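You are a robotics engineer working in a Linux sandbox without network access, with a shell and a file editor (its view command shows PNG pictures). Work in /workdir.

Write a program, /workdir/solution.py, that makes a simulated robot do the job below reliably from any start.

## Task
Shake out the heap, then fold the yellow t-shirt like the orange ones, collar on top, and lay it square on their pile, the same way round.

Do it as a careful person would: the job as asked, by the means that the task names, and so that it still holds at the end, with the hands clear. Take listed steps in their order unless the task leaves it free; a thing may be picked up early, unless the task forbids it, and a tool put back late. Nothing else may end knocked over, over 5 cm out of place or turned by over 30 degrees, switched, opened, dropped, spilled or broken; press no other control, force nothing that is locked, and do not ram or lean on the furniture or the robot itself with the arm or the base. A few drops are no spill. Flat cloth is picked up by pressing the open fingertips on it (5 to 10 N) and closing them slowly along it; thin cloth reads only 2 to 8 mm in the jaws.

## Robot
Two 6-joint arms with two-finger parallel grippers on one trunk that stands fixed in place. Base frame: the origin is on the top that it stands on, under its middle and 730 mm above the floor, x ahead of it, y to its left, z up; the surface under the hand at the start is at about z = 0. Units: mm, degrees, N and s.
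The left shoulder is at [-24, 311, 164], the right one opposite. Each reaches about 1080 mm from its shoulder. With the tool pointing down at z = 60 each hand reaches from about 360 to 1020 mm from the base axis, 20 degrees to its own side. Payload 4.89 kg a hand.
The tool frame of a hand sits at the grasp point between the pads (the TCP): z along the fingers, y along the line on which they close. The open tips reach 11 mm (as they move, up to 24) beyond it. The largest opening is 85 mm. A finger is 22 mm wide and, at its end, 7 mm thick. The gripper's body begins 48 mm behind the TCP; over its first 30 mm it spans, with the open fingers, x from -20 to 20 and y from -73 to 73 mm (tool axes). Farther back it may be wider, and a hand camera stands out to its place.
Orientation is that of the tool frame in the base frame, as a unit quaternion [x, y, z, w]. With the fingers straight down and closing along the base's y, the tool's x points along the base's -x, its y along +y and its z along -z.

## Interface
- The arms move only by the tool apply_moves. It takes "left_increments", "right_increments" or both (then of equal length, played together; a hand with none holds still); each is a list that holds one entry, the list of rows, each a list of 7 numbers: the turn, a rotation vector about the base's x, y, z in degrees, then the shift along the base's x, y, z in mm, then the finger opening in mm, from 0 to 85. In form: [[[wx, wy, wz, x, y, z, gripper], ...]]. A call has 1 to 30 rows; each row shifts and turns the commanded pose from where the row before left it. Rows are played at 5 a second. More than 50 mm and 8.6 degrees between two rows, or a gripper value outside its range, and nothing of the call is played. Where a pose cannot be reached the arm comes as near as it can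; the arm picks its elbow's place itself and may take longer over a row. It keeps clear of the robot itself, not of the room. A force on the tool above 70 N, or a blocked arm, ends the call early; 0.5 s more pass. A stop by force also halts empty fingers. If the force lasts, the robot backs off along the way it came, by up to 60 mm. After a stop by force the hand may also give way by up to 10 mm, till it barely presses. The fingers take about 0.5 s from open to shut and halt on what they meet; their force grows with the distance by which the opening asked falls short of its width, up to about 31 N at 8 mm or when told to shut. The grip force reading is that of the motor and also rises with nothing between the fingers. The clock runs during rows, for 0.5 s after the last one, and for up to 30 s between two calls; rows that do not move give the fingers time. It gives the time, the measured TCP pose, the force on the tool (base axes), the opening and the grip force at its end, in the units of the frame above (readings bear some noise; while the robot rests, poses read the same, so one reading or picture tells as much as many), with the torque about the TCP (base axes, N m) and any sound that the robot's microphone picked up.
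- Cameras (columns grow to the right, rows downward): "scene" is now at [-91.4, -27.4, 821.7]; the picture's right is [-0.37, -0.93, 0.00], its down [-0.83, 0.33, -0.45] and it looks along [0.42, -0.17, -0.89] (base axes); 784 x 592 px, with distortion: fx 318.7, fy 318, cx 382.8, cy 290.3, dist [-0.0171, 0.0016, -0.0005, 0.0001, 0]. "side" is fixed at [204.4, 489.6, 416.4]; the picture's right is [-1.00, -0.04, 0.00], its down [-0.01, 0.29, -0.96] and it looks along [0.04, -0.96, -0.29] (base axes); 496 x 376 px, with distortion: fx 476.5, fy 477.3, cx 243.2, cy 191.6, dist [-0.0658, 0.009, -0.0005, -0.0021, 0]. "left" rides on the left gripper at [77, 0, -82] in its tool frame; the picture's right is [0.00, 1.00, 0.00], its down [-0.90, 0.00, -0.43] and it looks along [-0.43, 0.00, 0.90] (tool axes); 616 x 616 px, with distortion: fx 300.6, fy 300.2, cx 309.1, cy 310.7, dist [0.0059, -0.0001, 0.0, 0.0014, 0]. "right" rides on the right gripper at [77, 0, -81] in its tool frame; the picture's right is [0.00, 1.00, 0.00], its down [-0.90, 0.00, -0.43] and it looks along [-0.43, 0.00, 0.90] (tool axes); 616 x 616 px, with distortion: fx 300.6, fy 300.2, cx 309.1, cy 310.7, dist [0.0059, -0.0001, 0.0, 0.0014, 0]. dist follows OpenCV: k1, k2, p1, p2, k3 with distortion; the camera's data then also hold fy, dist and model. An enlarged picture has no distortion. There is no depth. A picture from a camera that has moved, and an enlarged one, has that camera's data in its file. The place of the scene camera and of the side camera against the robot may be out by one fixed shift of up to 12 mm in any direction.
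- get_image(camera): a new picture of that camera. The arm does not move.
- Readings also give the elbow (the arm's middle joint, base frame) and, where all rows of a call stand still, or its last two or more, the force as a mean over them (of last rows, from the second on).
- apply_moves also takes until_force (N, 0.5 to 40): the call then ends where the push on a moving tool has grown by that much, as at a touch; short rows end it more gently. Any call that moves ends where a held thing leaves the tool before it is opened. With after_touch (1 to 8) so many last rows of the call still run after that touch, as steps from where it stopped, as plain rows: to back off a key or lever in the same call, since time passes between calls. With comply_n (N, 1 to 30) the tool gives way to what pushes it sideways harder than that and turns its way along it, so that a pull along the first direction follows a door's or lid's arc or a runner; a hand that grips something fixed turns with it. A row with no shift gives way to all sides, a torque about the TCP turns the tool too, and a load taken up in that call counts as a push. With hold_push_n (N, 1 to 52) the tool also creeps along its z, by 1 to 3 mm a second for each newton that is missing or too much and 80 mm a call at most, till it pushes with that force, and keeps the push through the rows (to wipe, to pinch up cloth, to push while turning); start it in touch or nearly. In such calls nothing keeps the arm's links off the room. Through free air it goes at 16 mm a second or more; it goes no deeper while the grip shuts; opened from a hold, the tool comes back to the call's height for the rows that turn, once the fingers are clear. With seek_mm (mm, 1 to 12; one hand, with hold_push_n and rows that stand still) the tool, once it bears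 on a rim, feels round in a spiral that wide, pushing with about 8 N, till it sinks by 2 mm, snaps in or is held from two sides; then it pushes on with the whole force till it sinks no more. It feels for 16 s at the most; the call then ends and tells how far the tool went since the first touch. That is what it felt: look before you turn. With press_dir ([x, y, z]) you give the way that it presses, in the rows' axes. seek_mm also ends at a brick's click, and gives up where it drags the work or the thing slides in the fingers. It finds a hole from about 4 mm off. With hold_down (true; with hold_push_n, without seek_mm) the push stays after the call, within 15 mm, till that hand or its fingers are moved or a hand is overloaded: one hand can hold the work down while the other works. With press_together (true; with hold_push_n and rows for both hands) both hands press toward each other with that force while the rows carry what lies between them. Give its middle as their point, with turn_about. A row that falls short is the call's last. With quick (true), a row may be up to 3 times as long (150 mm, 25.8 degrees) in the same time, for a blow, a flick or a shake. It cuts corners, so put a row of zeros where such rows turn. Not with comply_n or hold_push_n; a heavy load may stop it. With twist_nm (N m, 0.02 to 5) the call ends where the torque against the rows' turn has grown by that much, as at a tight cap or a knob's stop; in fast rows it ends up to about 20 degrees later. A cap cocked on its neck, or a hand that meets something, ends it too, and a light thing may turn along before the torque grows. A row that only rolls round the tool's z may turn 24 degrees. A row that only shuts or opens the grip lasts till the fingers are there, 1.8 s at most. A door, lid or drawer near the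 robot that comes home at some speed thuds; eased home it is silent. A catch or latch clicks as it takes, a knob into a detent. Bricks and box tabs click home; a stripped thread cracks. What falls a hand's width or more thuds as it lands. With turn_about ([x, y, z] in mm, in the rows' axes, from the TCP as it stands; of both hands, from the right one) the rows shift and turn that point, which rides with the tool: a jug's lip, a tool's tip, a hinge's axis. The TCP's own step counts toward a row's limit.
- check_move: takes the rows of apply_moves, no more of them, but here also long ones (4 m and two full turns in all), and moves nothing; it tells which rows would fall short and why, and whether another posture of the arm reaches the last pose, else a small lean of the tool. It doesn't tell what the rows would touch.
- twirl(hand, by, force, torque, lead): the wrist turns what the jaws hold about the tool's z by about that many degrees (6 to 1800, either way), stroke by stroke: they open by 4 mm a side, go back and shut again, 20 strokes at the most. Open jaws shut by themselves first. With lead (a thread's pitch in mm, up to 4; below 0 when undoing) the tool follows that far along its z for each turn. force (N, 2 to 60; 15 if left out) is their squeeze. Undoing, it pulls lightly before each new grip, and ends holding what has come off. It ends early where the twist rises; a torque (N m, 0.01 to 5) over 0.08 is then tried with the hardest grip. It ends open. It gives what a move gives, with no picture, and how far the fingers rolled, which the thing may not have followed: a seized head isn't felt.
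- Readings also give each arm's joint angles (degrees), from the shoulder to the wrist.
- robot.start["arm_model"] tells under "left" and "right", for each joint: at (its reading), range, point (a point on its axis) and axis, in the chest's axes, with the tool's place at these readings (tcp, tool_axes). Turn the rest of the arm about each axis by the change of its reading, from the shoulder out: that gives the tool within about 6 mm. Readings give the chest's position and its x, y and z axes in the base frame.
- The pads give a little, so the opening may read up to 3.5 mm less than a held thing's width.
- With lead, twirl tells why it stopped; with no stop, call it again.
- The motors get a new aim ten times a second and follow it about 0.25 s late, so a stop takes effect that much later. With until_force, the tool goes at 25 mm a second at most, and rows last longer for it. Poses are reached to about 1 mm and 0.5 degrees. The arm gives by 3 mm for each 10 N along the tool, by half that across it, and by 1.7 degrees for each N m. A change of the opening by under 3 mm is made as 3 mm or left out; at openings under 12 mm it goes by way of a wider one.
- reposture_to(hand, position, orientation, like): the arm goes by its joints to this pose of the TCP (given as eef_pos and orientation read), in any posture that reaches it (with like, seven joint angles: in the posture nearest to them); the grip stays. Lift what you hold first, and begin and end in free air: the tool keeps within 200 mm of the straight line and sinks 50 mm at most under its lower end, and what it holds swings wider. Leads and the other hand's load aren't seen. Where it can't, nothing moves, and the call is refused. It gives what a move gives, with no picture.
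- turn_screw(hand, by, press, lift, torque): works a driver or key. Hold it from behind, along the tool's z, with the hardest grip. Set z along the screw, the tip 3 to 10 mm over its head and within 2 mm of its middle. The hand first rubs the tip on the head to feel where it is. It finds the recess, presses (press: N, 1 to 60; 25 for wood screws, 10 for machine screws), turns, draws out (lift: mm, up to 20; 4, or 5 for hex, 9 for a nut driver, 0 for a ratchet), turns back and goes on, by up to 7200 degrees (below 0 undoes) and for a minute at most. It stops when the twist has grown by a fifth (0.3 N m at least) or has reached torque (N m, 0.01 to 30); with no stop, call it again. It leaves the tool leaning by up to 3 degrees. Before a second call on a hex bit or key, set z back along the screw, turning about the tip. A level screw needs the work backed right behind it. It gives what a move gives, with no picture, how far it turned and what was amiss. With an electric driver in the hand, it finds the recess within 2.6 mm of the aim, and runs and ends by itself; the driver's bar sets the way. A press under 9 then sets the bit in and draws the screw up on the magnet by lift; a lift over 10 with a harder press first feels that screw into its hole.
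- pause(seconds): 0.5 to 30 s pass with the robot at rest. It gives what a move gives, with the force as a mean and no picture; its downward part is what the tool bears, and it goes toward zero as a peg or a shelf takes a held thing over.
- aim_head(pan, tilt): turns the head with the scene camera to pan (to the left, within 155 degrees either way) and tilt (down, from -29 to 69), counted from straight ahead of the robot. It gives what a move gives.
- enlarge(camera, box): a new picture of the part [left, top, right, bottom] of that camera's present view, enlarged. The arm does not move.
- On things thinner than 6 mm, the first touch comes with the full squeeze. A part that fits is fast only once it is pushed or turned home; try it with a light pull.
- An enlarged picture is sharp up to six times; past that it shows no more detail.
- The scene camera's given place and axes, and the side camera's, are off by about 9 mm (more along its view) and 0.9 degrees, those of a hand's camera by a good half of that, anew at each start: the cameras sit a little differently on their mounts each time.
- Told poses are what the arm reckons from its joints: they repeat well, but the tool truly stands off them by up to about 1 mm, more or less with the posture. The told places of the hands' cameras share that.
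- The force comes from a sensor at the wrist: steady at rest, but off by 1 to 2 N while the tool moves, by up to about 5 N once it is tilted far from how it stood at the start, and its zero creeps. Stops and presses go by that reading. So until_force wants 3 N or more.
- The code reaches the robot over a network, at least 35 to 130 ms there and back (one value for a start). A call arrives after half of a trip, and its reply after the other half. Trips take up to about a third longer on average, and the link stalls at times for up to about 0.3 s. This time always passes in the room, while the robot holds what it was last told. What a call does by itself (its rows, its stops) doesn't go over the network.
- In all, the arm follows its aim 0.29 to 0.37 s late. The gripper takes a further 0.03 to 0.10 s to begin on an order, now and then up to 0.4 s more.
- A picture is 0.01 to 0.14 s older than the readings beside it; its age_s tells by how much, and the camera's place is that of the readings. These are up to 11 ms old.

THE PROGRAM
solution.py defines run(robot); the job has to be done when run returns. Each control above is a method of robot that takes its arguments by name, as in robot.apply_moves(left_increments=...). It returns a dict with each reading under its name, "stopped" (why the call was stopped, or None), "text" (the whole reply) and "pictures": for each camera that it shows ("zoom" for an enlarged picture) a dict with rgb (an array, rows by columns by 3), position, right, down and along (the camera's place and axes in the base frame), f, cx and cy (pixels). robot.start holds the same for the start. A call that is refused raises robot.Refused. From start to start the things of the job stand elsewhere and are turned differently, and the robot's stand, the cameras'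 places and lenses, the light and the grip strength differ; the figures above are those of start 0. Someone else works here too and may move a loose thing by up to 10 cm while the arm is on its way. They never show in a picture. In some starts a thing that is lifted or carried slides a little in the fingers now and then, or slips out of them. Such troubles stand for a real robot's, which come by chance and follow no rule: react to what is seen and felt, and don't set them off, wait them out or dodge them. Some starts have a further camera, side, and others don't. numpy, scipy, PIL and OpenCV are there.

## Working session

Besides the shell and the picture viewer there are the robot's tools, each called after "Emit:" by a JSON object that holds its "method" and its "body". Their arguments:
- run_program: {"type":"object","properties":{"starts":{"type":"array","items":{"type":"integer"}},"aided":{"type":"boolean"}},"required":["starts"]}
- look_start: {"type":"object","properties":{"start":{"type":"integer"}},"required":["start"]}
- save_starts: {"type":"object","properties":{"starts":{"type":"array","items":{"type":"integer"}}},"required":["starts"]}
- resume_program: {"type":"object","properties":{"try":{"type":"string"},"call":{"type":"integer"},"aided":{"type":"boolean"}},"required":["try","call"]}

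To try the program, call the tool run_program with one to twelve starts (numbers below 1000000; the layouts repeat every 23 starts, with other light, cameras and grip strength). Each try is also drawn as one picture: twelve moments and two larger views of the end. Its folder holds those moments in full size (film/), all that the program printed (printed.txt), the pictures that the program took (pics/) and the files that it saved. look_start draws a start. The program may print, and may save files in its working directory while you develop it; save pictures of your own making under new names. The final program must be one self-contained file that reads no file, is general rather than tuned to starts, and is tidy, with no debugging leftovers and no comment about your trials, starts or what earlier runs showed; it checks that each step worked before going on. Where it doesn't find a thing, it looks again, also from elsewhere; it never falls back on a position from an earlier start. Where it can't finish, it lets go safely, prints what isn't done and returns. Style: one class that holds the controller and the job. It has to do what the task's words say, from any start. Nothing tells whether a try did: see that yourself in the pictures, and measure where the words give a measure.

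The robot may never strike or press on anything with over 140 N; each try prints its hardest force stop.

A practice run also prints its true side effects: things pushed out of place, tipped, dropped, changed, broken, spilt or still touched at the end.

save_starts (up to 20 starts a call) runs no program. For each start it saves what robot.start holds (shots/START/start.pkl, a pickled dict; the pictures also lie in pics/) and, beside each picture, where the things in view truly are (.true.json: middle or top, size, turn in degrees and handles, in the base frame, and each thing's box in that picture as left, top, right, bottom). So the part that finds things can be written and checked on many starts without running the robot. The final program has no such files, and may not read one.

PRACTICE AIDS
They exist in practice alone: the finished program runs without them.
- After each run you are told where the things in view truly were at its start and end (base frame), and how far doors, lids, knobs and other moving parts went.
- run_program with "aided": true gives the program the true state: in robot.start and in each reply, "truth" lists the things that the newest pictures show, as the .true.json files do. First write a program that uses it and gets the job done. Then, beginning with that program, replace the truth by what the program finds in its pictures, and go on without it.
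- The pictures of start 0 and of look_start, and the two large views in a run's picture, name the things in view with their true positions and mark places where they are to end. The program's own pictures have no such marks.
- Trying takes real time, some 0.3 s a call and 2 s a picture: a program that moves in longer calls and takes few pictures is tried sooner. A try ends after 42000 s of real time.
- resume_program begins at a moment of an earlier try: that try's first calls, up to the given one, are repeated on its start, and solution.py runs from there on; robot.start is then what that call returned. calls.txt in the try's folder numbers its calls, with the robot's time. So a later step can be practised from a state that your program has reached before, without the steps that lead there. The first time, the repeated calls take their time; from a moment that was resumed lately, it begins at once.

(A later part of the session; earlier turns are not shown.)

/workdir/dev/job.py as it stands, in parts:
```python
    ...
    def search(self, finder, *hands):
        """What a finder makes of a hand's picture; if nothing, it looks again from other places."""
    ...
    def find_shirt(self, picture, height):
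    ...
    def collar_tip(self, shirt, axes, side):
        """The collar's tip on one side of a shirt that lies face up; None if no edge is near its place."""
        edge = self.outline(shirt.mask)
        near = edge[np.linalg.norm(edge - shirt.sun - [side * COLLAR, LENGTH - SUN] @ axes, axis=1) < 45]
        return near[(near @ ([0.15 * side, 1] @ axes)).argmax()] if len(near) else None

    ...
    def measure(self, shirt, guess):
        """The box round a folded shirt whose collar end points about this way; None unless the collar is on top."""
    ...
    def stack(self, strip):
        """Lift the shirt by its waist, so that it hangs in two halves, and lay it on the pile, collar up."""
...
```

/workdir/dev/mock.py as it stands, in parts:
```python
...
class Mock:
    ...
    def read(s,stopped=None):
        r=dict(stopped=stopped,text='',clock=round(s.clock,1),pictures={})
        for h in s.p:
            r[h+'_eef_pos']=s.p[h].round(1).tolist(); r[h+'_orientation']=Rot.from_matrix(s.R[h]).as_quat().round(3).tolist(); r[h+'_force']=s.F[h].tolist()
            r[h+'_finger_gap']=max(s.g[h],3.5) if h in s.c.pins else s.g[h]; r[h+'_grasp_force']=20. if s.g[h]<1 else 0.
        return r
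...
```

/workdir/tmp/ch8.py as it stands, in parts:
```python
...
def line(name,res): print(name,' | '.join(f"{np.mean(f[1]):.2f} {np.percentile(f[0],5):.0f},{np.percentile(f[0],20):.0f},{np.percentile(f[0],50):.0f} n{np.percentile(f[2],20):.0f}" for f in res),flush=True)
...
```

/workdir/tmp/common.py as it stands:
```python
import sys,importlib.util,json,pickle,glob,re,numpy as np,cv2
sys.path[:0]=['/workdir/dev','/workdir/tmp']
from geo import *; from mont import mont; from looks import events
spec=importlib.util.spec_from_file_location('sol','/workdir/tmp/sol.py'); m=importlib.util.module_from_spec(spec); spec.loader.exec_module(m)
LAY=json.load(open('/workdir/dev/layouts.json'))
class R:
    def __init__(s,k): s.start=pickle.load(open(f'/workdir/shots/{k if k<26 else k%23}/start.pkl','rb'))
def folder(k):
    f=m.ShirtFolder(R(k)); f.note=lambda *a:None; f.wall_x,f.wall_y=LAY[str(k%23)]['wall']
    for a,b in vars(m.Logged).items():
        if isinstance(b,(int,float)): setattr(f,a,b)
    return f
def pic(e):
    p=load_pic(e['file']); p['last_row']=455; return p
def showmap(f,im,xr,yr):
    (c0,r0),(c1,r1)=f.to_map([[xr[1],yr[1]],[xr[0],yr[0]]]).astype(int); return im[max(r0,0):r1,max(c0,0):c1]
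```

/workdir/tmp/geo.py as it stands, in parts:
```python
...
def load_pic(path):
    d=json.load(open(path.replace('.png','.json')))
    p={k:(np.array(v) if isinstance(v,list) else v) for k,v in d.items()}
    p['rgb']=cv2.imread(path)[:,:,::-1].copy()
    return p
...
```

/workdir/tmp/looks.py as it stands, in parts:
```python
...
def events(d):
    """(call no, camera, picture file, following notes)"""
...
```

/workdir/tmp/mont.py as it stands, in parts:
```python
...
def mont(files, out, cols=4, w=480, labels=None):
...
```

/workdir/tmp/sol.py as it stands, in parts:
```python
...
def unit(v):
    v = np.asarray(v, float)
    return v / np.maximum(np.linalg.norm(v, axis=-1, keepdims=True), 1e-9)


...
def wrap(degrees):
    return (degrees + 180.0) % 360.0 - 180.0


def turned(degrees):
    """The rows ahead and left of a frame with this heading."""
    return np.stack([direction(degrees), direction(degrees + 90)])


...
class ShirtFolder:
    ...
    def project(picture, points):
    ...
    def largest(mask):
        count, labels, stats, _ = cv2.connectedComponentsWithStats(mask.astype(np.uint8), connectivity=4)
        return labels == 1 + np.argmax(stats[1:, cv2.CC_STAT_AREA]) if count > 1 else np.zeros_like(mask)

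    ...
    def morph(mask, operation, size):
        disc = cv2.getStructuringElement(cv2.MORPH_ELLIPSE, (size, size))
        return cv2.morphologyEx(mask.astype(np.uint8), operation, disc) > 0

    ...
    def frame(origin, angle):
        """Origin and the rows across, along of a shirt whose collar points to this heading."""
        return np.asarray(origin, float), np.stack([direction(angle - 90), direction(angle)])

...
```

View /workdir/tmp/m1.png

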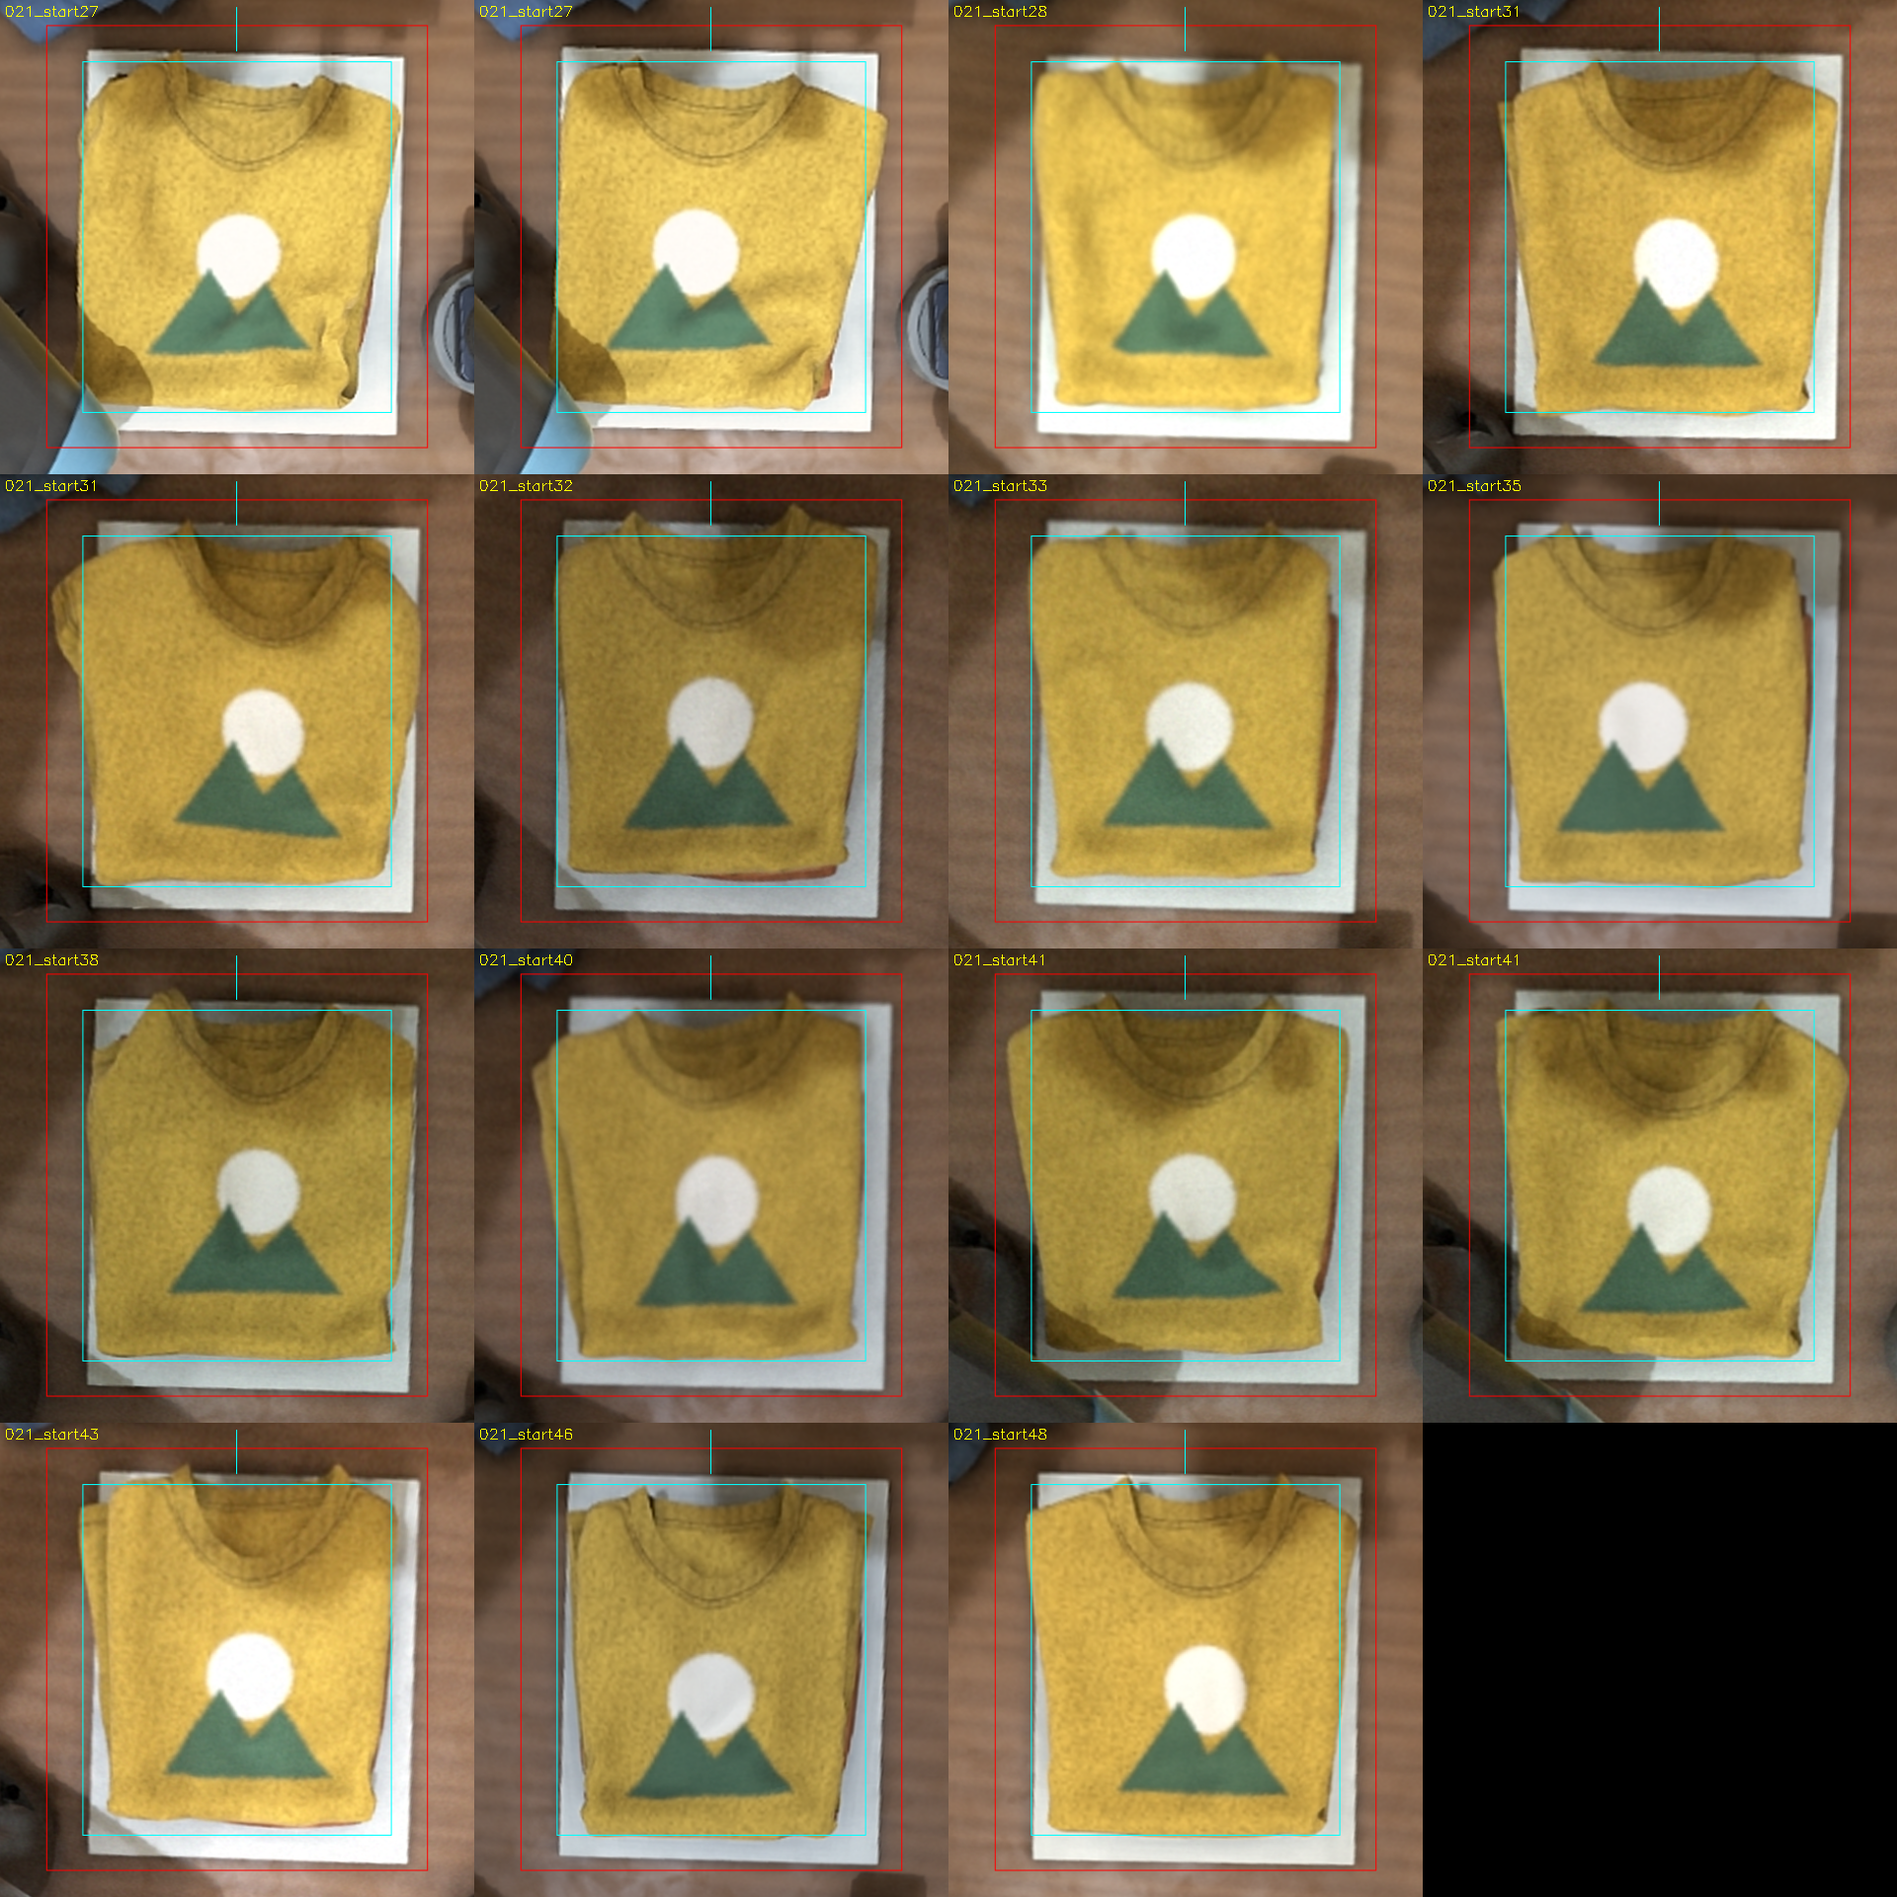

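```bash
cd /workdir/tmp; python3 fin3.py strip 021_start{27,28,31,32,33,35,38,40,41,43,46,48}
```

```text
(no output)
```

View /workdir/tmp/m1.png

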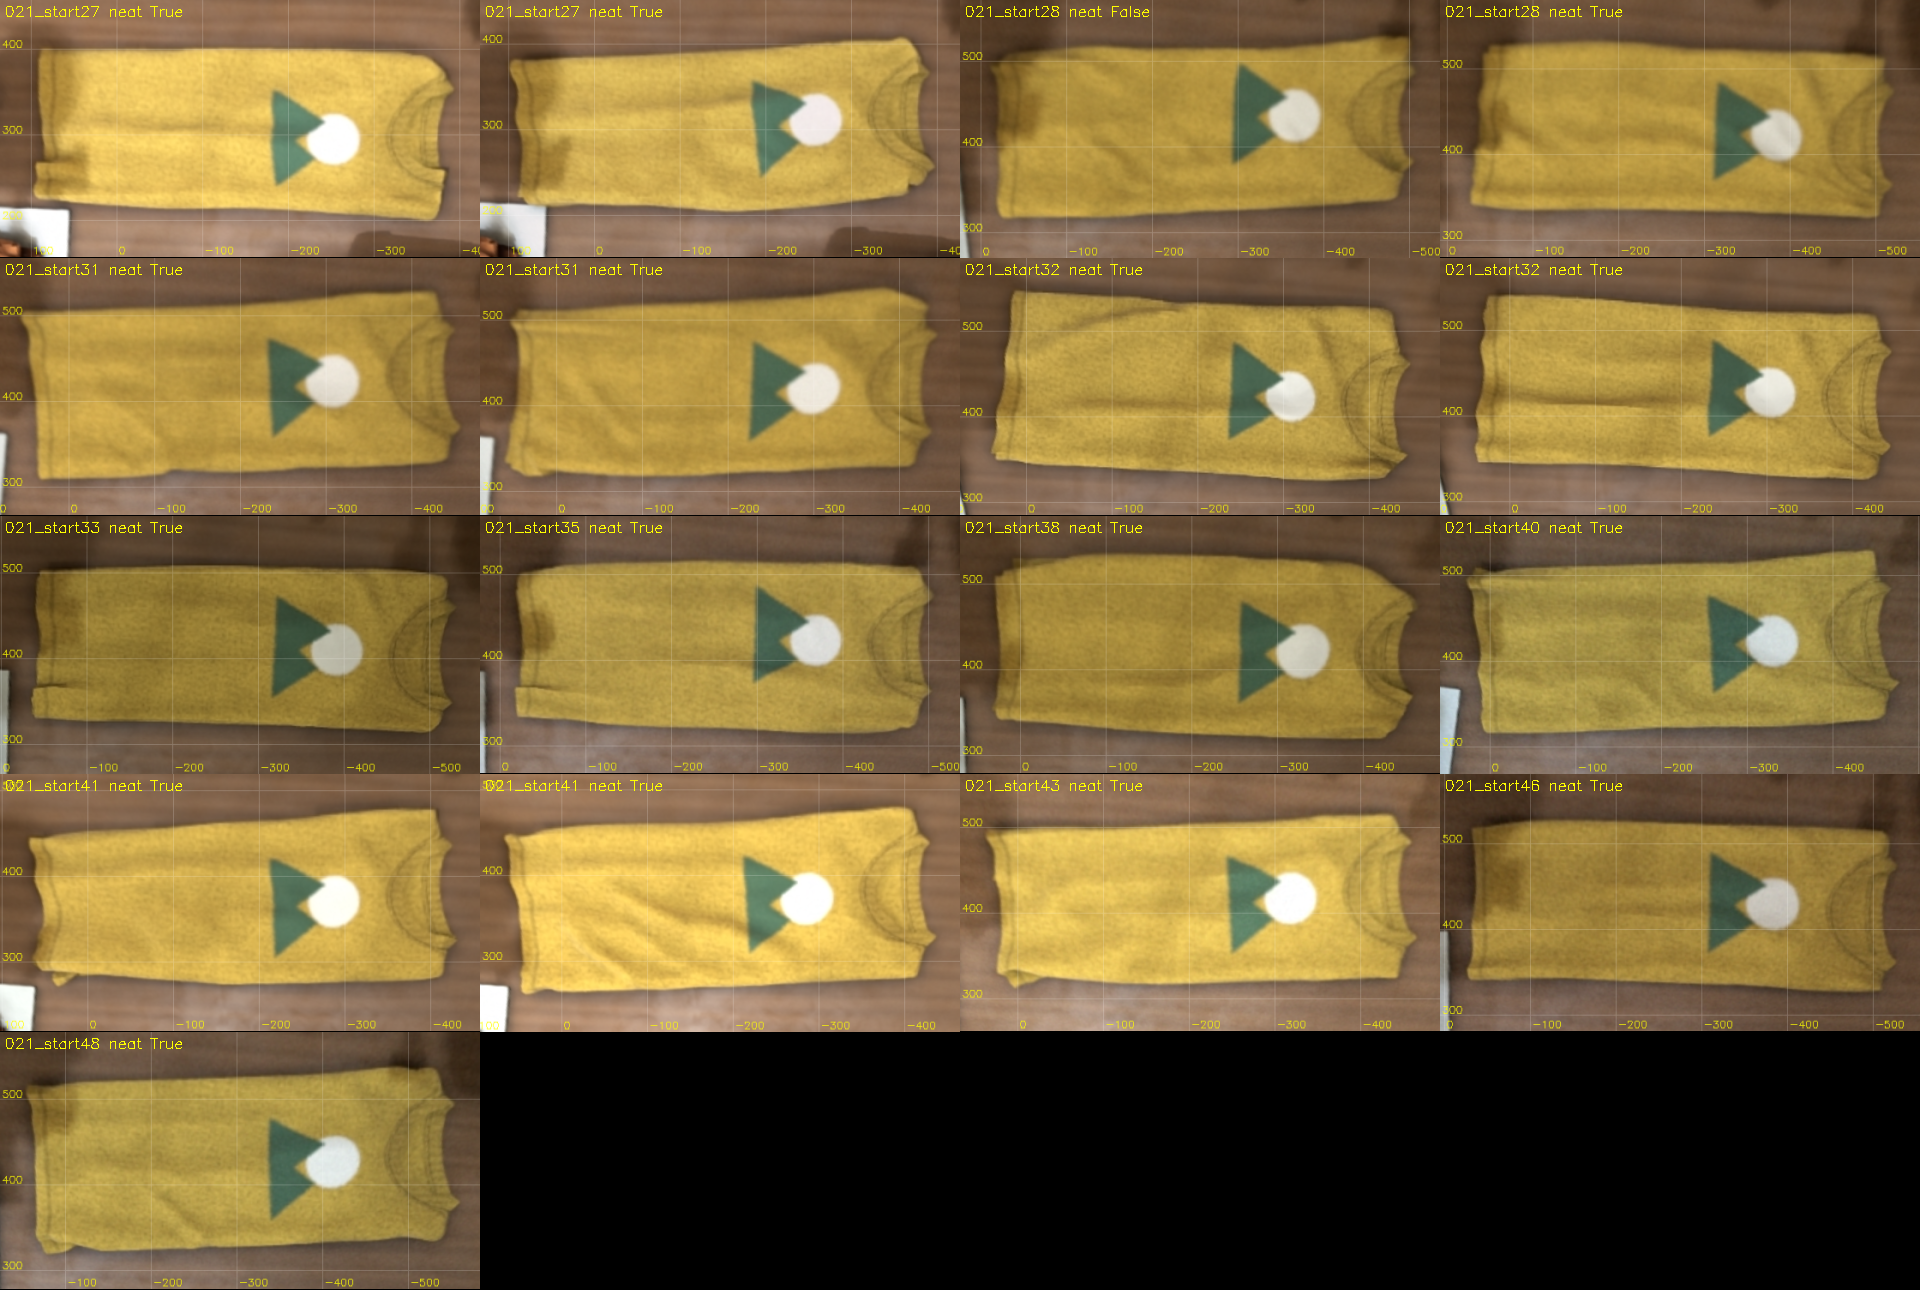

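```bash
cd /workdir/tmp; cat > prof.py <<'E'
from common import *
rows=[]
def prof(f,mask,c,a,us):
    L=(f.map_xy[mask]-c)@m.turned(a).T
    return np.array([[L[abs(L[:,0]-u)<6,1].max(),-L[abs(L[:,0]-u)<6,1].min()] for u in us])
for d in sys.argv[1:]:
    k=int(d.split('start')[1]); f=folder(k); log=open('/workdir/runs/'+d+'/log.txt').read().split('\n'); way=None
    for e in events('/workdir/runs/'+d):
        n=' '.join(e['notes'])
        if not e['file'] or e['cam'] not in m.HANDS: continue
        p=pic(e); cam=[x for x in log if x.startswith('camera '+e['cam'])]
        if cam and e['n']>12: p['position']=p['position']-[*eval(cam[0].split(' ',2)[2]),0]
        h=re.search(r'hold \(True, (-?1)\)',n)
        if h: way=int(h.group(1))
        w=re.search(r'waist [0-9.]+ (\[.*?\])',n)
        if w: tilts=w.group(1)
        if 'packet' in n:
            T=[x for x in e['notes'] if x.strip().startswith('truth')]
            o=max([t for t in json.loads(T[0].strip()[6:]) if 'orange' in t['name']],key=lambda t:t['centre'][2]); c,a=np.array(o['centre'][:2]),o['yaw']+90
            s=f.find_shirt(p,60.); mk=f.largest(f.morph(s.mask,cv2.MORPH_OPEN,11)); P=prof(f,mk,c,a,(-95,-40,20,70,90))
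            tips=[f.collar_tip(s,f.frame(c,a)[1],sd) for sd in(-1,1)]; col=((np.mean(tips,0)-c)@m.turned(a).T)[1]
            rows.append((way,S.sum(1),P,col))
            print(d,'way %2d'%way,tilts,'strip',S.sum(1).round().astype(int),'packet L',P[:,0].round().astype(int),'R',P[:,1].round().astype(int),'max',round(P.max(0).sum()),'collar',round(col))
        elif 'box [' in n:
            s=f.find_shirt(p,9); b=f.measure(s,-90.)
            if b: S=prof(f,s.mask,b.middle,b.angle,(-200,-100,0,100,170,190))
for w in(1,-1):
    R=[r for r in rows if r[0]==w]; print(w,len(R),'strip',np.mean([r[1] for r in R],0).round(),'L',np.mean([r[2][:,0] for r in R],0).round(),'R',np.mean([r[2][:,1] for r in R],0).round(),'max',np.mean([r[2].max(0).sum() for r in R]).round(),'collar',np.mean([r[3] for r in R]).round())
E
python3 prof.py 021_start{27,28,31,32,33,35,38,40,41,43,46,48}; python3 prof.py 019_start{1,4,11,13,19,21,3,6,7,14,22}
```

```text
021_start27 way -1 [-5, 20] strip [178 184 184 190 190 192] packet L [112 112 110 108 104] R [ 83  90 102 111 112] max 224 collar -8
021_start27 way  1 [-10, 20] strip [174 175 186 190 186 183] packet L [112 110 106 104 100] R [ 78  94 108 121 116] max 233 collar 9
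021_start28 way -1 [5, 10] strip [192 194 188 188 190 194] packet L [ 88  95 101 106 106] R [ 92  96 100 102 104] max 210 collar 15
021_start31 way  1 [-10, 20] strip [195 195 194 199 203 204] packet L [ 85  92 102 111 112] R [103 109 115 121 122] max 235 collar -14
021_start31 way  1 [-10, 20] strip [190 199 201 203 208 209] packet L [ 98 104 110 127 126] R [105 115 125 126 114] max 253 collar -27
021_start32 way -1 [-5, 25] strip [197 195 189 191 193 193] packet L [ 98  99 106 110 110] R [ 92  97 105 113 115] max 225 collar -4
021_start33 way -1 [5, 10] strip [178 180 184 184 188 190] packet L [ 88  92 100 108 108] R [88 92 98 98 98] max 206 collar -2
021_start35 way -1 [5, 10] strip [176 190 194 198 196 194] packet L [ 96 104 111 114 115] R [ 97 101 101  98  95] max 216 collar 9
021_start38 way -1 [-5, 20] strip [190 204 209 209 206 202] packet L [ 98  99 102 102 101] R [106 113 121 121 124] max 226 collar -7
021_start40 way  1 [-5, 15] strip [190 192 192 196 199 200] packet L [ 94 106 116 123 119] R [ 96 101 103 103 104] max 227 collar -2
021_start41 way  1 [-10, 20] strip [170 176 190 194 200 201] packet L [ 96 104 114 122 123] R [ 93  97 105 111 112] max 235 collar -2
021_start41 way  1 [-10, 20] strip [186 191 191 195 199 200] packet L [100  98 106 111 113] R [ 95 107 117 129 126] max 242 collar -15
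021_start43 way  1 [-5, 20] strip [180 180 186 188 190 192] packet L [ 88  94 100 110 111] R [ 95  99 105 108 110] max 221 collar -17
021_start46 way -1 [5, 10] strip [184 186 188 188 192 190] packet L [87 91 96 97 98] R [ 88  94 100 106 108] max 206 collar -2
021_start48 way  1 [0, 10] strip [194 198 199 197 201 201] packet L [ 94  95 104 110 110] R [100 106 110 116 118] max 229 collar -12
1 8 strip [185. 188. 192. 195. 198. 199.] L [ 96. 100. 107. 115. 114.] R [ 96. 103. 111. 117. 115.] max 234.0 collar -10.0
-1 7 strip [185. 191. 191. 193. 194. 194.] L [ 95.  99. 104. 106. 106.] R [ 92.  98. 104. 107. 108.] max 216.0 collar 0.0
019_start1 way  1 [0, 5] strip [193 185 189 192 193 194] packet L [101 105 103 105 103] R [ 89 105 115 126 119] max 231 collar -2
019_start4 way  1 [-5, 5] strip [168 200 216 214 208 206] packet L [100 104 106 112 100] R [113 114 120 125 118] max 236 collar -14
019_start11 way  1 [-5, 15] strip [160 172 180 182 186 186] packet L [95 89 89 90 88] R [ 85  98 106 111 108] max 206 collar -13
019_start13 way  1 [-5, 15] strip [191 187 185 187 193 194] packet L [ 88  94 102 104 105] R [ 89 103 113 121 113] max 226 collar -9
019_start19 way  1 [-5, 15] strip [180 186 192 192 192 194] packet L [111 111 108 110 108] R [ 84  92 100 101  88] max 212 collar -7
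019_start21 way  1 [-5, 15] strip [196 189 196 197 197 199] packet L [105 108 119 124 125] R [95 96 97 98 98] max 222 collar -13
019_start3 way  1 [-5, 15] strip [193 185 189 193 198 199] packet L [ 92  98 106 114 114] R [ 96 100 106 112 112] max 226 collar 0
019_start6 way  1 [-10, 25] strip [186 188 188 184 190 192] packet L [100 102 106 114 116] R [ 84  92 102 108 108] max 224 collar -12
019_start7 way  1 [0, 10] strip [199 193 199 201 205 203] packet L [100 105 112 114 115] R [ 96 105 110 117 114] max 232 collar -6
019_start14 way -1 [5, 10] strip [186 190 190 196 200 202] packet L [90 91 92 93 94] R [ 98 107 116 121 113] max 215 collar -7
019_start22 way -1 [0, 15] strip [194 194 196 200 200 200] packet L [101 101 102 109 106] R [ 93 106 117 121 123] max 232 collar -15
1 9 strip [185. 187. 193. 194. 196. 196.] L [ 99. 102. 106. 110. 108.] R [ 92. 101. 108. 113. 109.] max 224.0 collar -8.0
-1 2 strip [190. 192. 193. 198. 200. 201.] L [ 96.  96.  97. 101. 100.] R [ 95. 106. 116. 121. 118.] max 223.0 collar -11.0
```

```bash
cd /workdir/tmp; cat > leans.py <<'E'
from common import *
for d in sys.argv[1:]:
    P=json.load(open(f'/workdir/runs/{d}/plans.json'))
    for i,p in enumerate(P):
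        L,R=np.array(p['left']),np.array(p['right'])
        if len(L)==len(R)>8 and L[0,2]<30 and 95<np.linalg.norm(L[0,:2]-R[0,:2])<150 and L[-1,2]>200:
            n=len(L); L=np.vstack([L,P[i+1]['left']]); R=np.vstack([R,P[i+1]['right']])
            u=m.unit(L[:,:2]-R[:,:2]); v=np.stack([u[:,1],-u[:,0]],1); line=np.degrees(np.arctan2(u[:,1],u[:,0]))
            ix=[0,4,8,12,16,n-1,n+3,n+6,len(L)-1]
            il,ir=-(L[:,4:6]*u).sum(1),(R[:,4:6]*u).sum(1); fl,fr=(L[:,4:6]*v).sum(1),(R[:,4:6]*v).sum(1)
            yl,yr=m.wrap(L[:,3]-line-L[0,3]+line[0]),m.wrap(R[:,3]-line-R[0,3]+line[0])
            g=lambda a:' '.join('%3d'%round(x) for x in a[ix])
            print(d[:3]+d[9:],'span %d'%np.linalg.norm(L[0,:2]-R[0,:2]),'inL',g(il-il[0]),'| inR',g(ir-ir[0]),'| fL',g(fl),'| fR',g(fr),'| yaw',round(abs(yl).max()),round(abs(yr).max()))
E
python3 leans.py 021_start{27,28,31,32,33,35,38,40,41,43,46,48} 019_start{1,4,11,13,19,21,3,6,7,14,22}; for s in 27 28 31 33 38 41; do awk '/^== stack/{p=1} /^== check_pile/{p=0} p' ../runs/021_start$s/log.txt | grep -E "^ +(left|right)" | grep -o "gap.*" | tr '\n' ' '; echo; done
```

```text
02127 span 101 inL   0   4   5   5   5   5   5  -7 -10 | inR   0   4   5   5   5   5   5   3  -9 | fL   0   0   0   0   0   0  10  20  25 | fR   0   0   0   0   0   0   0 -13 -42 | yaw 1 1
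02127 span 99 inL   0   4   6   6   6   6   5  -4 -10 | inR   0   4   5   5   5   5   5   2 -13 | fL   1   0   0   0   0   0   3  20  24 | fR  -1   0   0   0   0   0   0 -12 -34 | yaw 0 0
02128 span 103 inL   0   4   5   5   5   5   5   4 -10 | inR   0   4   5   5   5   5   5   3  10 | fL   0   2   0   0   0   0   0  10  16 | fR   0   0   0   0   0   0   0  10  16 | yaw 0 0
02131 span 110 inL   0   4   5   5   5   5   5   1 -17 | inR   0   4   5   5   5   5   5   3  19 | fL   0   0   0   0   0   0   0   7   4 | fR   0   0   0   0   1   0   0   7   4 | yaw 0 0
02131 span 114 inL   0   4   5   6   5   5   5   1 -19 | inR   0   4   5   5   5   5   5   3  19 | fL   0   0   0   0   0   0   0   7   4 | fR   0   0   0   0   1   0   0   7   4 | yaw 0 0
02132 span 105 inL   0   4   5   5   5   5   5   1  -9 | inR   0   4   5   4   4   5   5   4   0 | fL   0   0   0   0   0   0   0  11  18 | fR   0   0   0   0   0   0   0  10  15 | yaw 1 1
02133 span 98 inL   0   4   5   5   5   5   5   4 -10 | inR   0   4   5   5   5   5   5   3  10 | fL   0   2   0   0   0   0   0  10  15 | fR   0   0   0   0   1   0   0  10  15 | yaw 1 1
02135 span 108 inL   0   4   5   5   5   5   5   1  -9 | inR   0   3   4   4   4   5   5   3  10 | fL   0   0   0   0   0   0   0  10  15 | fR   0   0   0   0   0   0   0  10  15 | yaw 1 1
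02138 span 120 inL   0   4   5   5   5   5   5   1 -19 | inR   0   4   5   5   4   5   5   3  11 | fL   0   0   0   0   0   0   0  10  16 | fR   0   0   0   0   0   0   0  10   8 | yaw 0 0
02140 span 107 inL   0   4   5   5   5   5   5   4  -9 | inR   0   4   5   5   5   5   5   3   9 | fL   0   0   0   0   0   0   0  10   7 | fR  -1   0   0   0   1   0   0  10   4 | yaw 1 1
02141 span 104 inL   0   4   5   5   5   5   5  -7 -20 | inR   0   4   5   4   5   5   5   5  17 | fL   0   0   0   0   0   0   2  14  24 | fR   0   0   0   0   1   0   0   0 -24 | yaw 0 0
02141 span 107 inL   0   4   5   5   5   5   5  -6 -20 | inR   0   4   5   5   5   5   5   5   8 | fL   0   0   0   0   0   0   3  12  24 | fR   0   0   0   0   1   0   0   0 -23 | yaw 0 0
02143 span 99 inL   0   4   5   5   5   5   5   0 -18 | inR   0   4   5   5   5   5   5   3  18 | fL   0   0   0   0   0   0   0   3   6 | fR   0   0   0   0   0   0   0  10   6 | yaw 1 0
02146 span 100 inL   0   4   5   5   5   5   5   3   0 | inR   0   4   5   4   5   5   5   3  10 | fL   0   2   0   0  -1   0   0   8   5 | fR   0   0   0   0   1   0   0  10  15 | yaw 0 0
02148 span 111 inL   0   4   5   5   5   5   5   4   0 | inR   0   4   5   5   5   5   5   3   0 | fL   0   8   0   0   0   0   0  10  15 | fR   0   0   0   0   0   0   0  10  15 | yaw 0 0
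0191 span 104 inL   0   4   5   5   5   5   2  -8 -12 | inR   0   4   5   5   5   5   5   1  -4 | fL   0  10   0   0   0   0   2  22  34 | fR   0   0   0   0   0   0  -2 -20 -35 | yaw 1 1
0194 span 123 inL   0   4   6   6   6   6   5  -4 -11 | inR   0   4   5   5   5   5   5   4  -3 | fL   0  10   0   0   0   0   2  17  34 | fR   0   0   0   0   0   0   0  -5 -35 | yaw 0 0
01911 span 99 inL   0   4   5   5   5   5   5  -9 -20 | inR   0   4   5   5   5   5   5  11  21 | fL   0   0   0   0   0   0   0  10  15 | fR   0   0   0   0   0   0   0   0 -12 | yaw 0 0
01913 span 101 inL   0   4   6   6   6   6   6  -8 -19 | inR   0   4   5   5   5   5   5   6  21 | fL   0   0   0   0   0   0   0  10  16 | fR  -1   0   0   0   0   0   0  -7 -12 | yaw 0 0
01919 span 103 inL   0   3   5   5   5   5   5 -10 -20 | inR   0   4   5   5   5   5   5  13  31 | fL   0   0   0   0   0   0   0  10  25 | fR   0   0   0   0   0   0   0   8 -12 | yaw 0 0
01921 span 108 inL   0   4   5   5   5   5   5  -6 -20 | inR   0   4   5   5   5   5   5   5  19 | fL   0   0   0   0   0   0   0   7  14 | fR   0   0   0   0   0   0   0   2  -6 | yaw 0 1
0193 span 106 inL   0   4   5   5   5   5   5   4  -9 | inR   0   4   5   5   5   5   5   4  10 | fL   0   0   0   0   0   0   0  10   5 | fR   0   0   0   0   1   0   0  10   7 | yaw 0 0
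0196 span 100 inL   0   4   5   5   5   5   5  -4 -19 | inR   0   4   5   5   5   5   5   6  20 | fL   0   0   0   0   0   0   0   7   4 | fR   0   0   0   0   0   0   0   7  -3 | yaw 0 0
0197 span 112 inL   0   4   5   5   5   5   5   1  -9 | inR   0   4   5   5   5   5   5   4  11 | fL   0   0   0   0   0   0   0  10   5 | fR   0   0   0   0   0   0   0   8   5 | yaw 0 0
01914 span 106 inL   0   4   5   5   5   5   5   4  -9 | inR   0   4   5   5   5   5   5   4  10 | fL   0   3   0   0   0   0   0  10  14 | fR  -1   0   0   0   1   0   0  10  14 | yaw 0 1
01922 span 111 inL   0   4   5   5   5   5   5   1  -9 | inR   0   4   5   4   5   5   5   3   1 | fL   0   0   0   0   0   0   0  10  16 | fR   0   0   0   0   0   0   0  10   8 | yaw 0 0
gap 60.5 gap 60.5 gap 12.2 gap 10.5 gap 6.6 gap 6.3 gap 6.6 gap 5.9 gap 6.6 gap 5.9 gap 60.5 gap 59.8 gap 31.8 gap 30.8 gap 7.3 gap 8.0 gap 6.6 gap 7.7 gap 6.6 gap 7.7 
gap 59.6 gap 59.6 gap 12.0 gap 12.3 gap 5.9 gap 7.3 gap 5.9 gap 7.3 gap 5.9 gap 7.3 
gap 60.1 gap 60.1 gap 11.7 gap 11.7 gap 6.6 gap 6.2 gap 6.2 gap 6.2 gap 6.6 gap 6.2 gap 59.7 gap 60.1 gap 11.7 gap 11.7 gap 5.9 gap 6.2 gap 5.9 gap 5.9 gap 5.9 gap 5.9 
gap 59.5 gap 60.0 gap 10.8 gap 10.8 gap 5.2 gap 6.5 gap 5.2 gap 6.5 gap 5.2 gap 6.5 
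gap 60.0 gap 59.7 gap 12.5 gap 12.2 gap 6.5 gap 6.8 gap 6.5 gap 6.5 gap 6.5 gap 6.5 
gap 60.5 gap 59.5 gap 11.2 gap 11.9 gap 6.1 gap 5.1 gap 6.1 gap 5.1 gap 6.1 gap 5.1 gap 59.8 gap 59.5 gap 11.6 gap 11.2 gap 6.1 gap 6.5 gap 6.1 gap 6.1 gap 6.1 gap 6.1 
```

```bash
cd /workdir; ls runs/021_start41/film runs/021_start41/pics | head -40; python3 - <<'E'
from PIL import Image
import glob
for f in sorted(glob.glob('/workdir/runs/021_start41/film/*'))[-3:]+['/workdir/runs/021_start41/film.png']: print(f,Image.open(f).size)
E
tail -12 runs/021_start41/calls.txt
```

```text
runs/021_start41/film:
00_0s.png
01_30s.png
02_61s.png
03_85s.png
04_111s.png
05_134s.png
06_163s.png
07_182s.png
08_230s.png
09_276s.png
10_321s.png
11_356s.png

runs/021_start41/pics:
000_left.json
000_left.png
000_right.json
000_right.png
000_scene.json
000_scene.png
000_side.json
000_side.png
003_left.json
003_left.png
004_right.json
004_right.png
007_left.json
007_left.png
009_left.json
009_left.png
011_right.json
011_right.png
014_right.json
014_right.png
016_left.json
016_left.png
017_right.json
017_right.png
024_left.json
/workdir/runs/021_start41/film/09_276s.png (640, 400)
/workdir/runs/021_start41/film/10_321s.png (640, 400)
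/workdir/runs/021_start41/film/11_356s.png (640, 400)
/workdir/runs/021_start41/film.png (1280, 1000)
134 333.0 s apply_moves
135 337.6 s apply_moves
136 343.6 s apply_moves
137 348.5 s apply_moves
138 348.6 s get_image
139 348.8 s get_image
140 351.7 s apply_moves
141 351.8 s get_image
142 351.9 s get_image
143 354.8 s apply_moves
144 354.9 s get_image
145 356.0 s apply_moves
```

View /workdir/runs/021_start38/film.png

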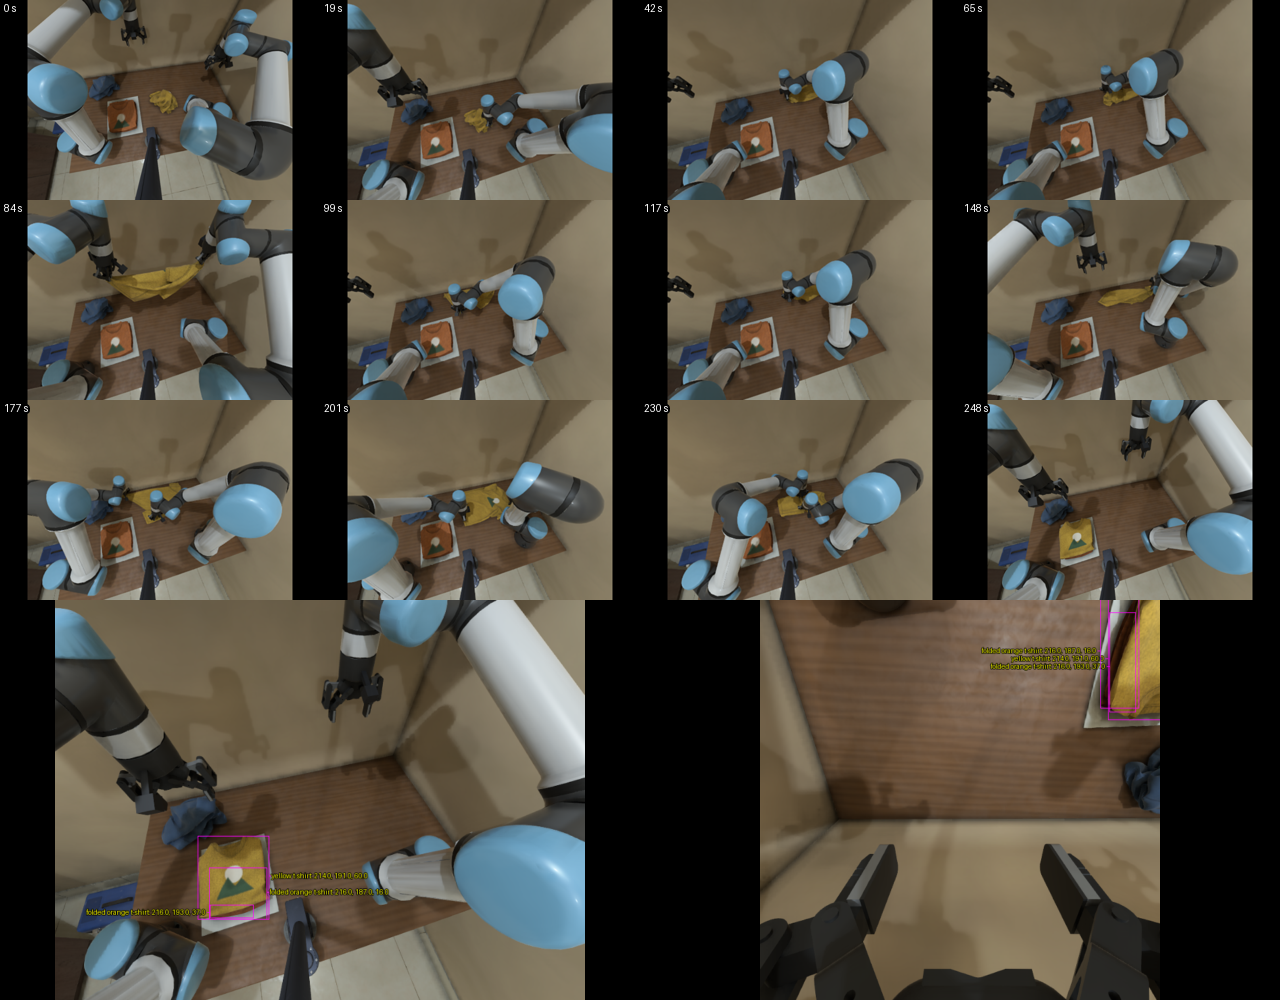

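```bash
cd /workdir/tmp; cat > sidev.py <<'E'
from common import *
ims=[];lab=[]
for d in sys.argv[1:]:
    ev=events('/workdir/runs/'+d); after=False
    for e in ev:
        n=' '.join(e['notes'])
        if 'packet' in n: after=True; continue
        if after and e['file'] and e['cam'] in('side','scene','right'):
            p=load_pic(e['file']); pl=[x for x in open('/workdir/runs/'+d+'/log.txt') if x.startswith('pile')][0]; c=eval(pl[5:pl.index(']')+1])
            u,v=project(p,np.array([*c,50.])); r=p['f']*190/np.linalg.norm(p['position']-[*c,50])
            M=np.array([[2*r/600,0,u-r],[0,2*r/600,v-r*.7]]); ims.append(cv2.warpAffine(p['rgb'][:,:,::-1],M,(600,420),flags=cv2.INTER_CUBIC|cv2.WARP_INVERSE_MAP)); lab.append(d+e['cam'])
            if e['cam']=='right': after=False
mont(ims,'/workdir/tmp/m1.png',3,600,lab)
E
python3 sidev.py 021_start{27,31,41}
```

```text
(no output)
```

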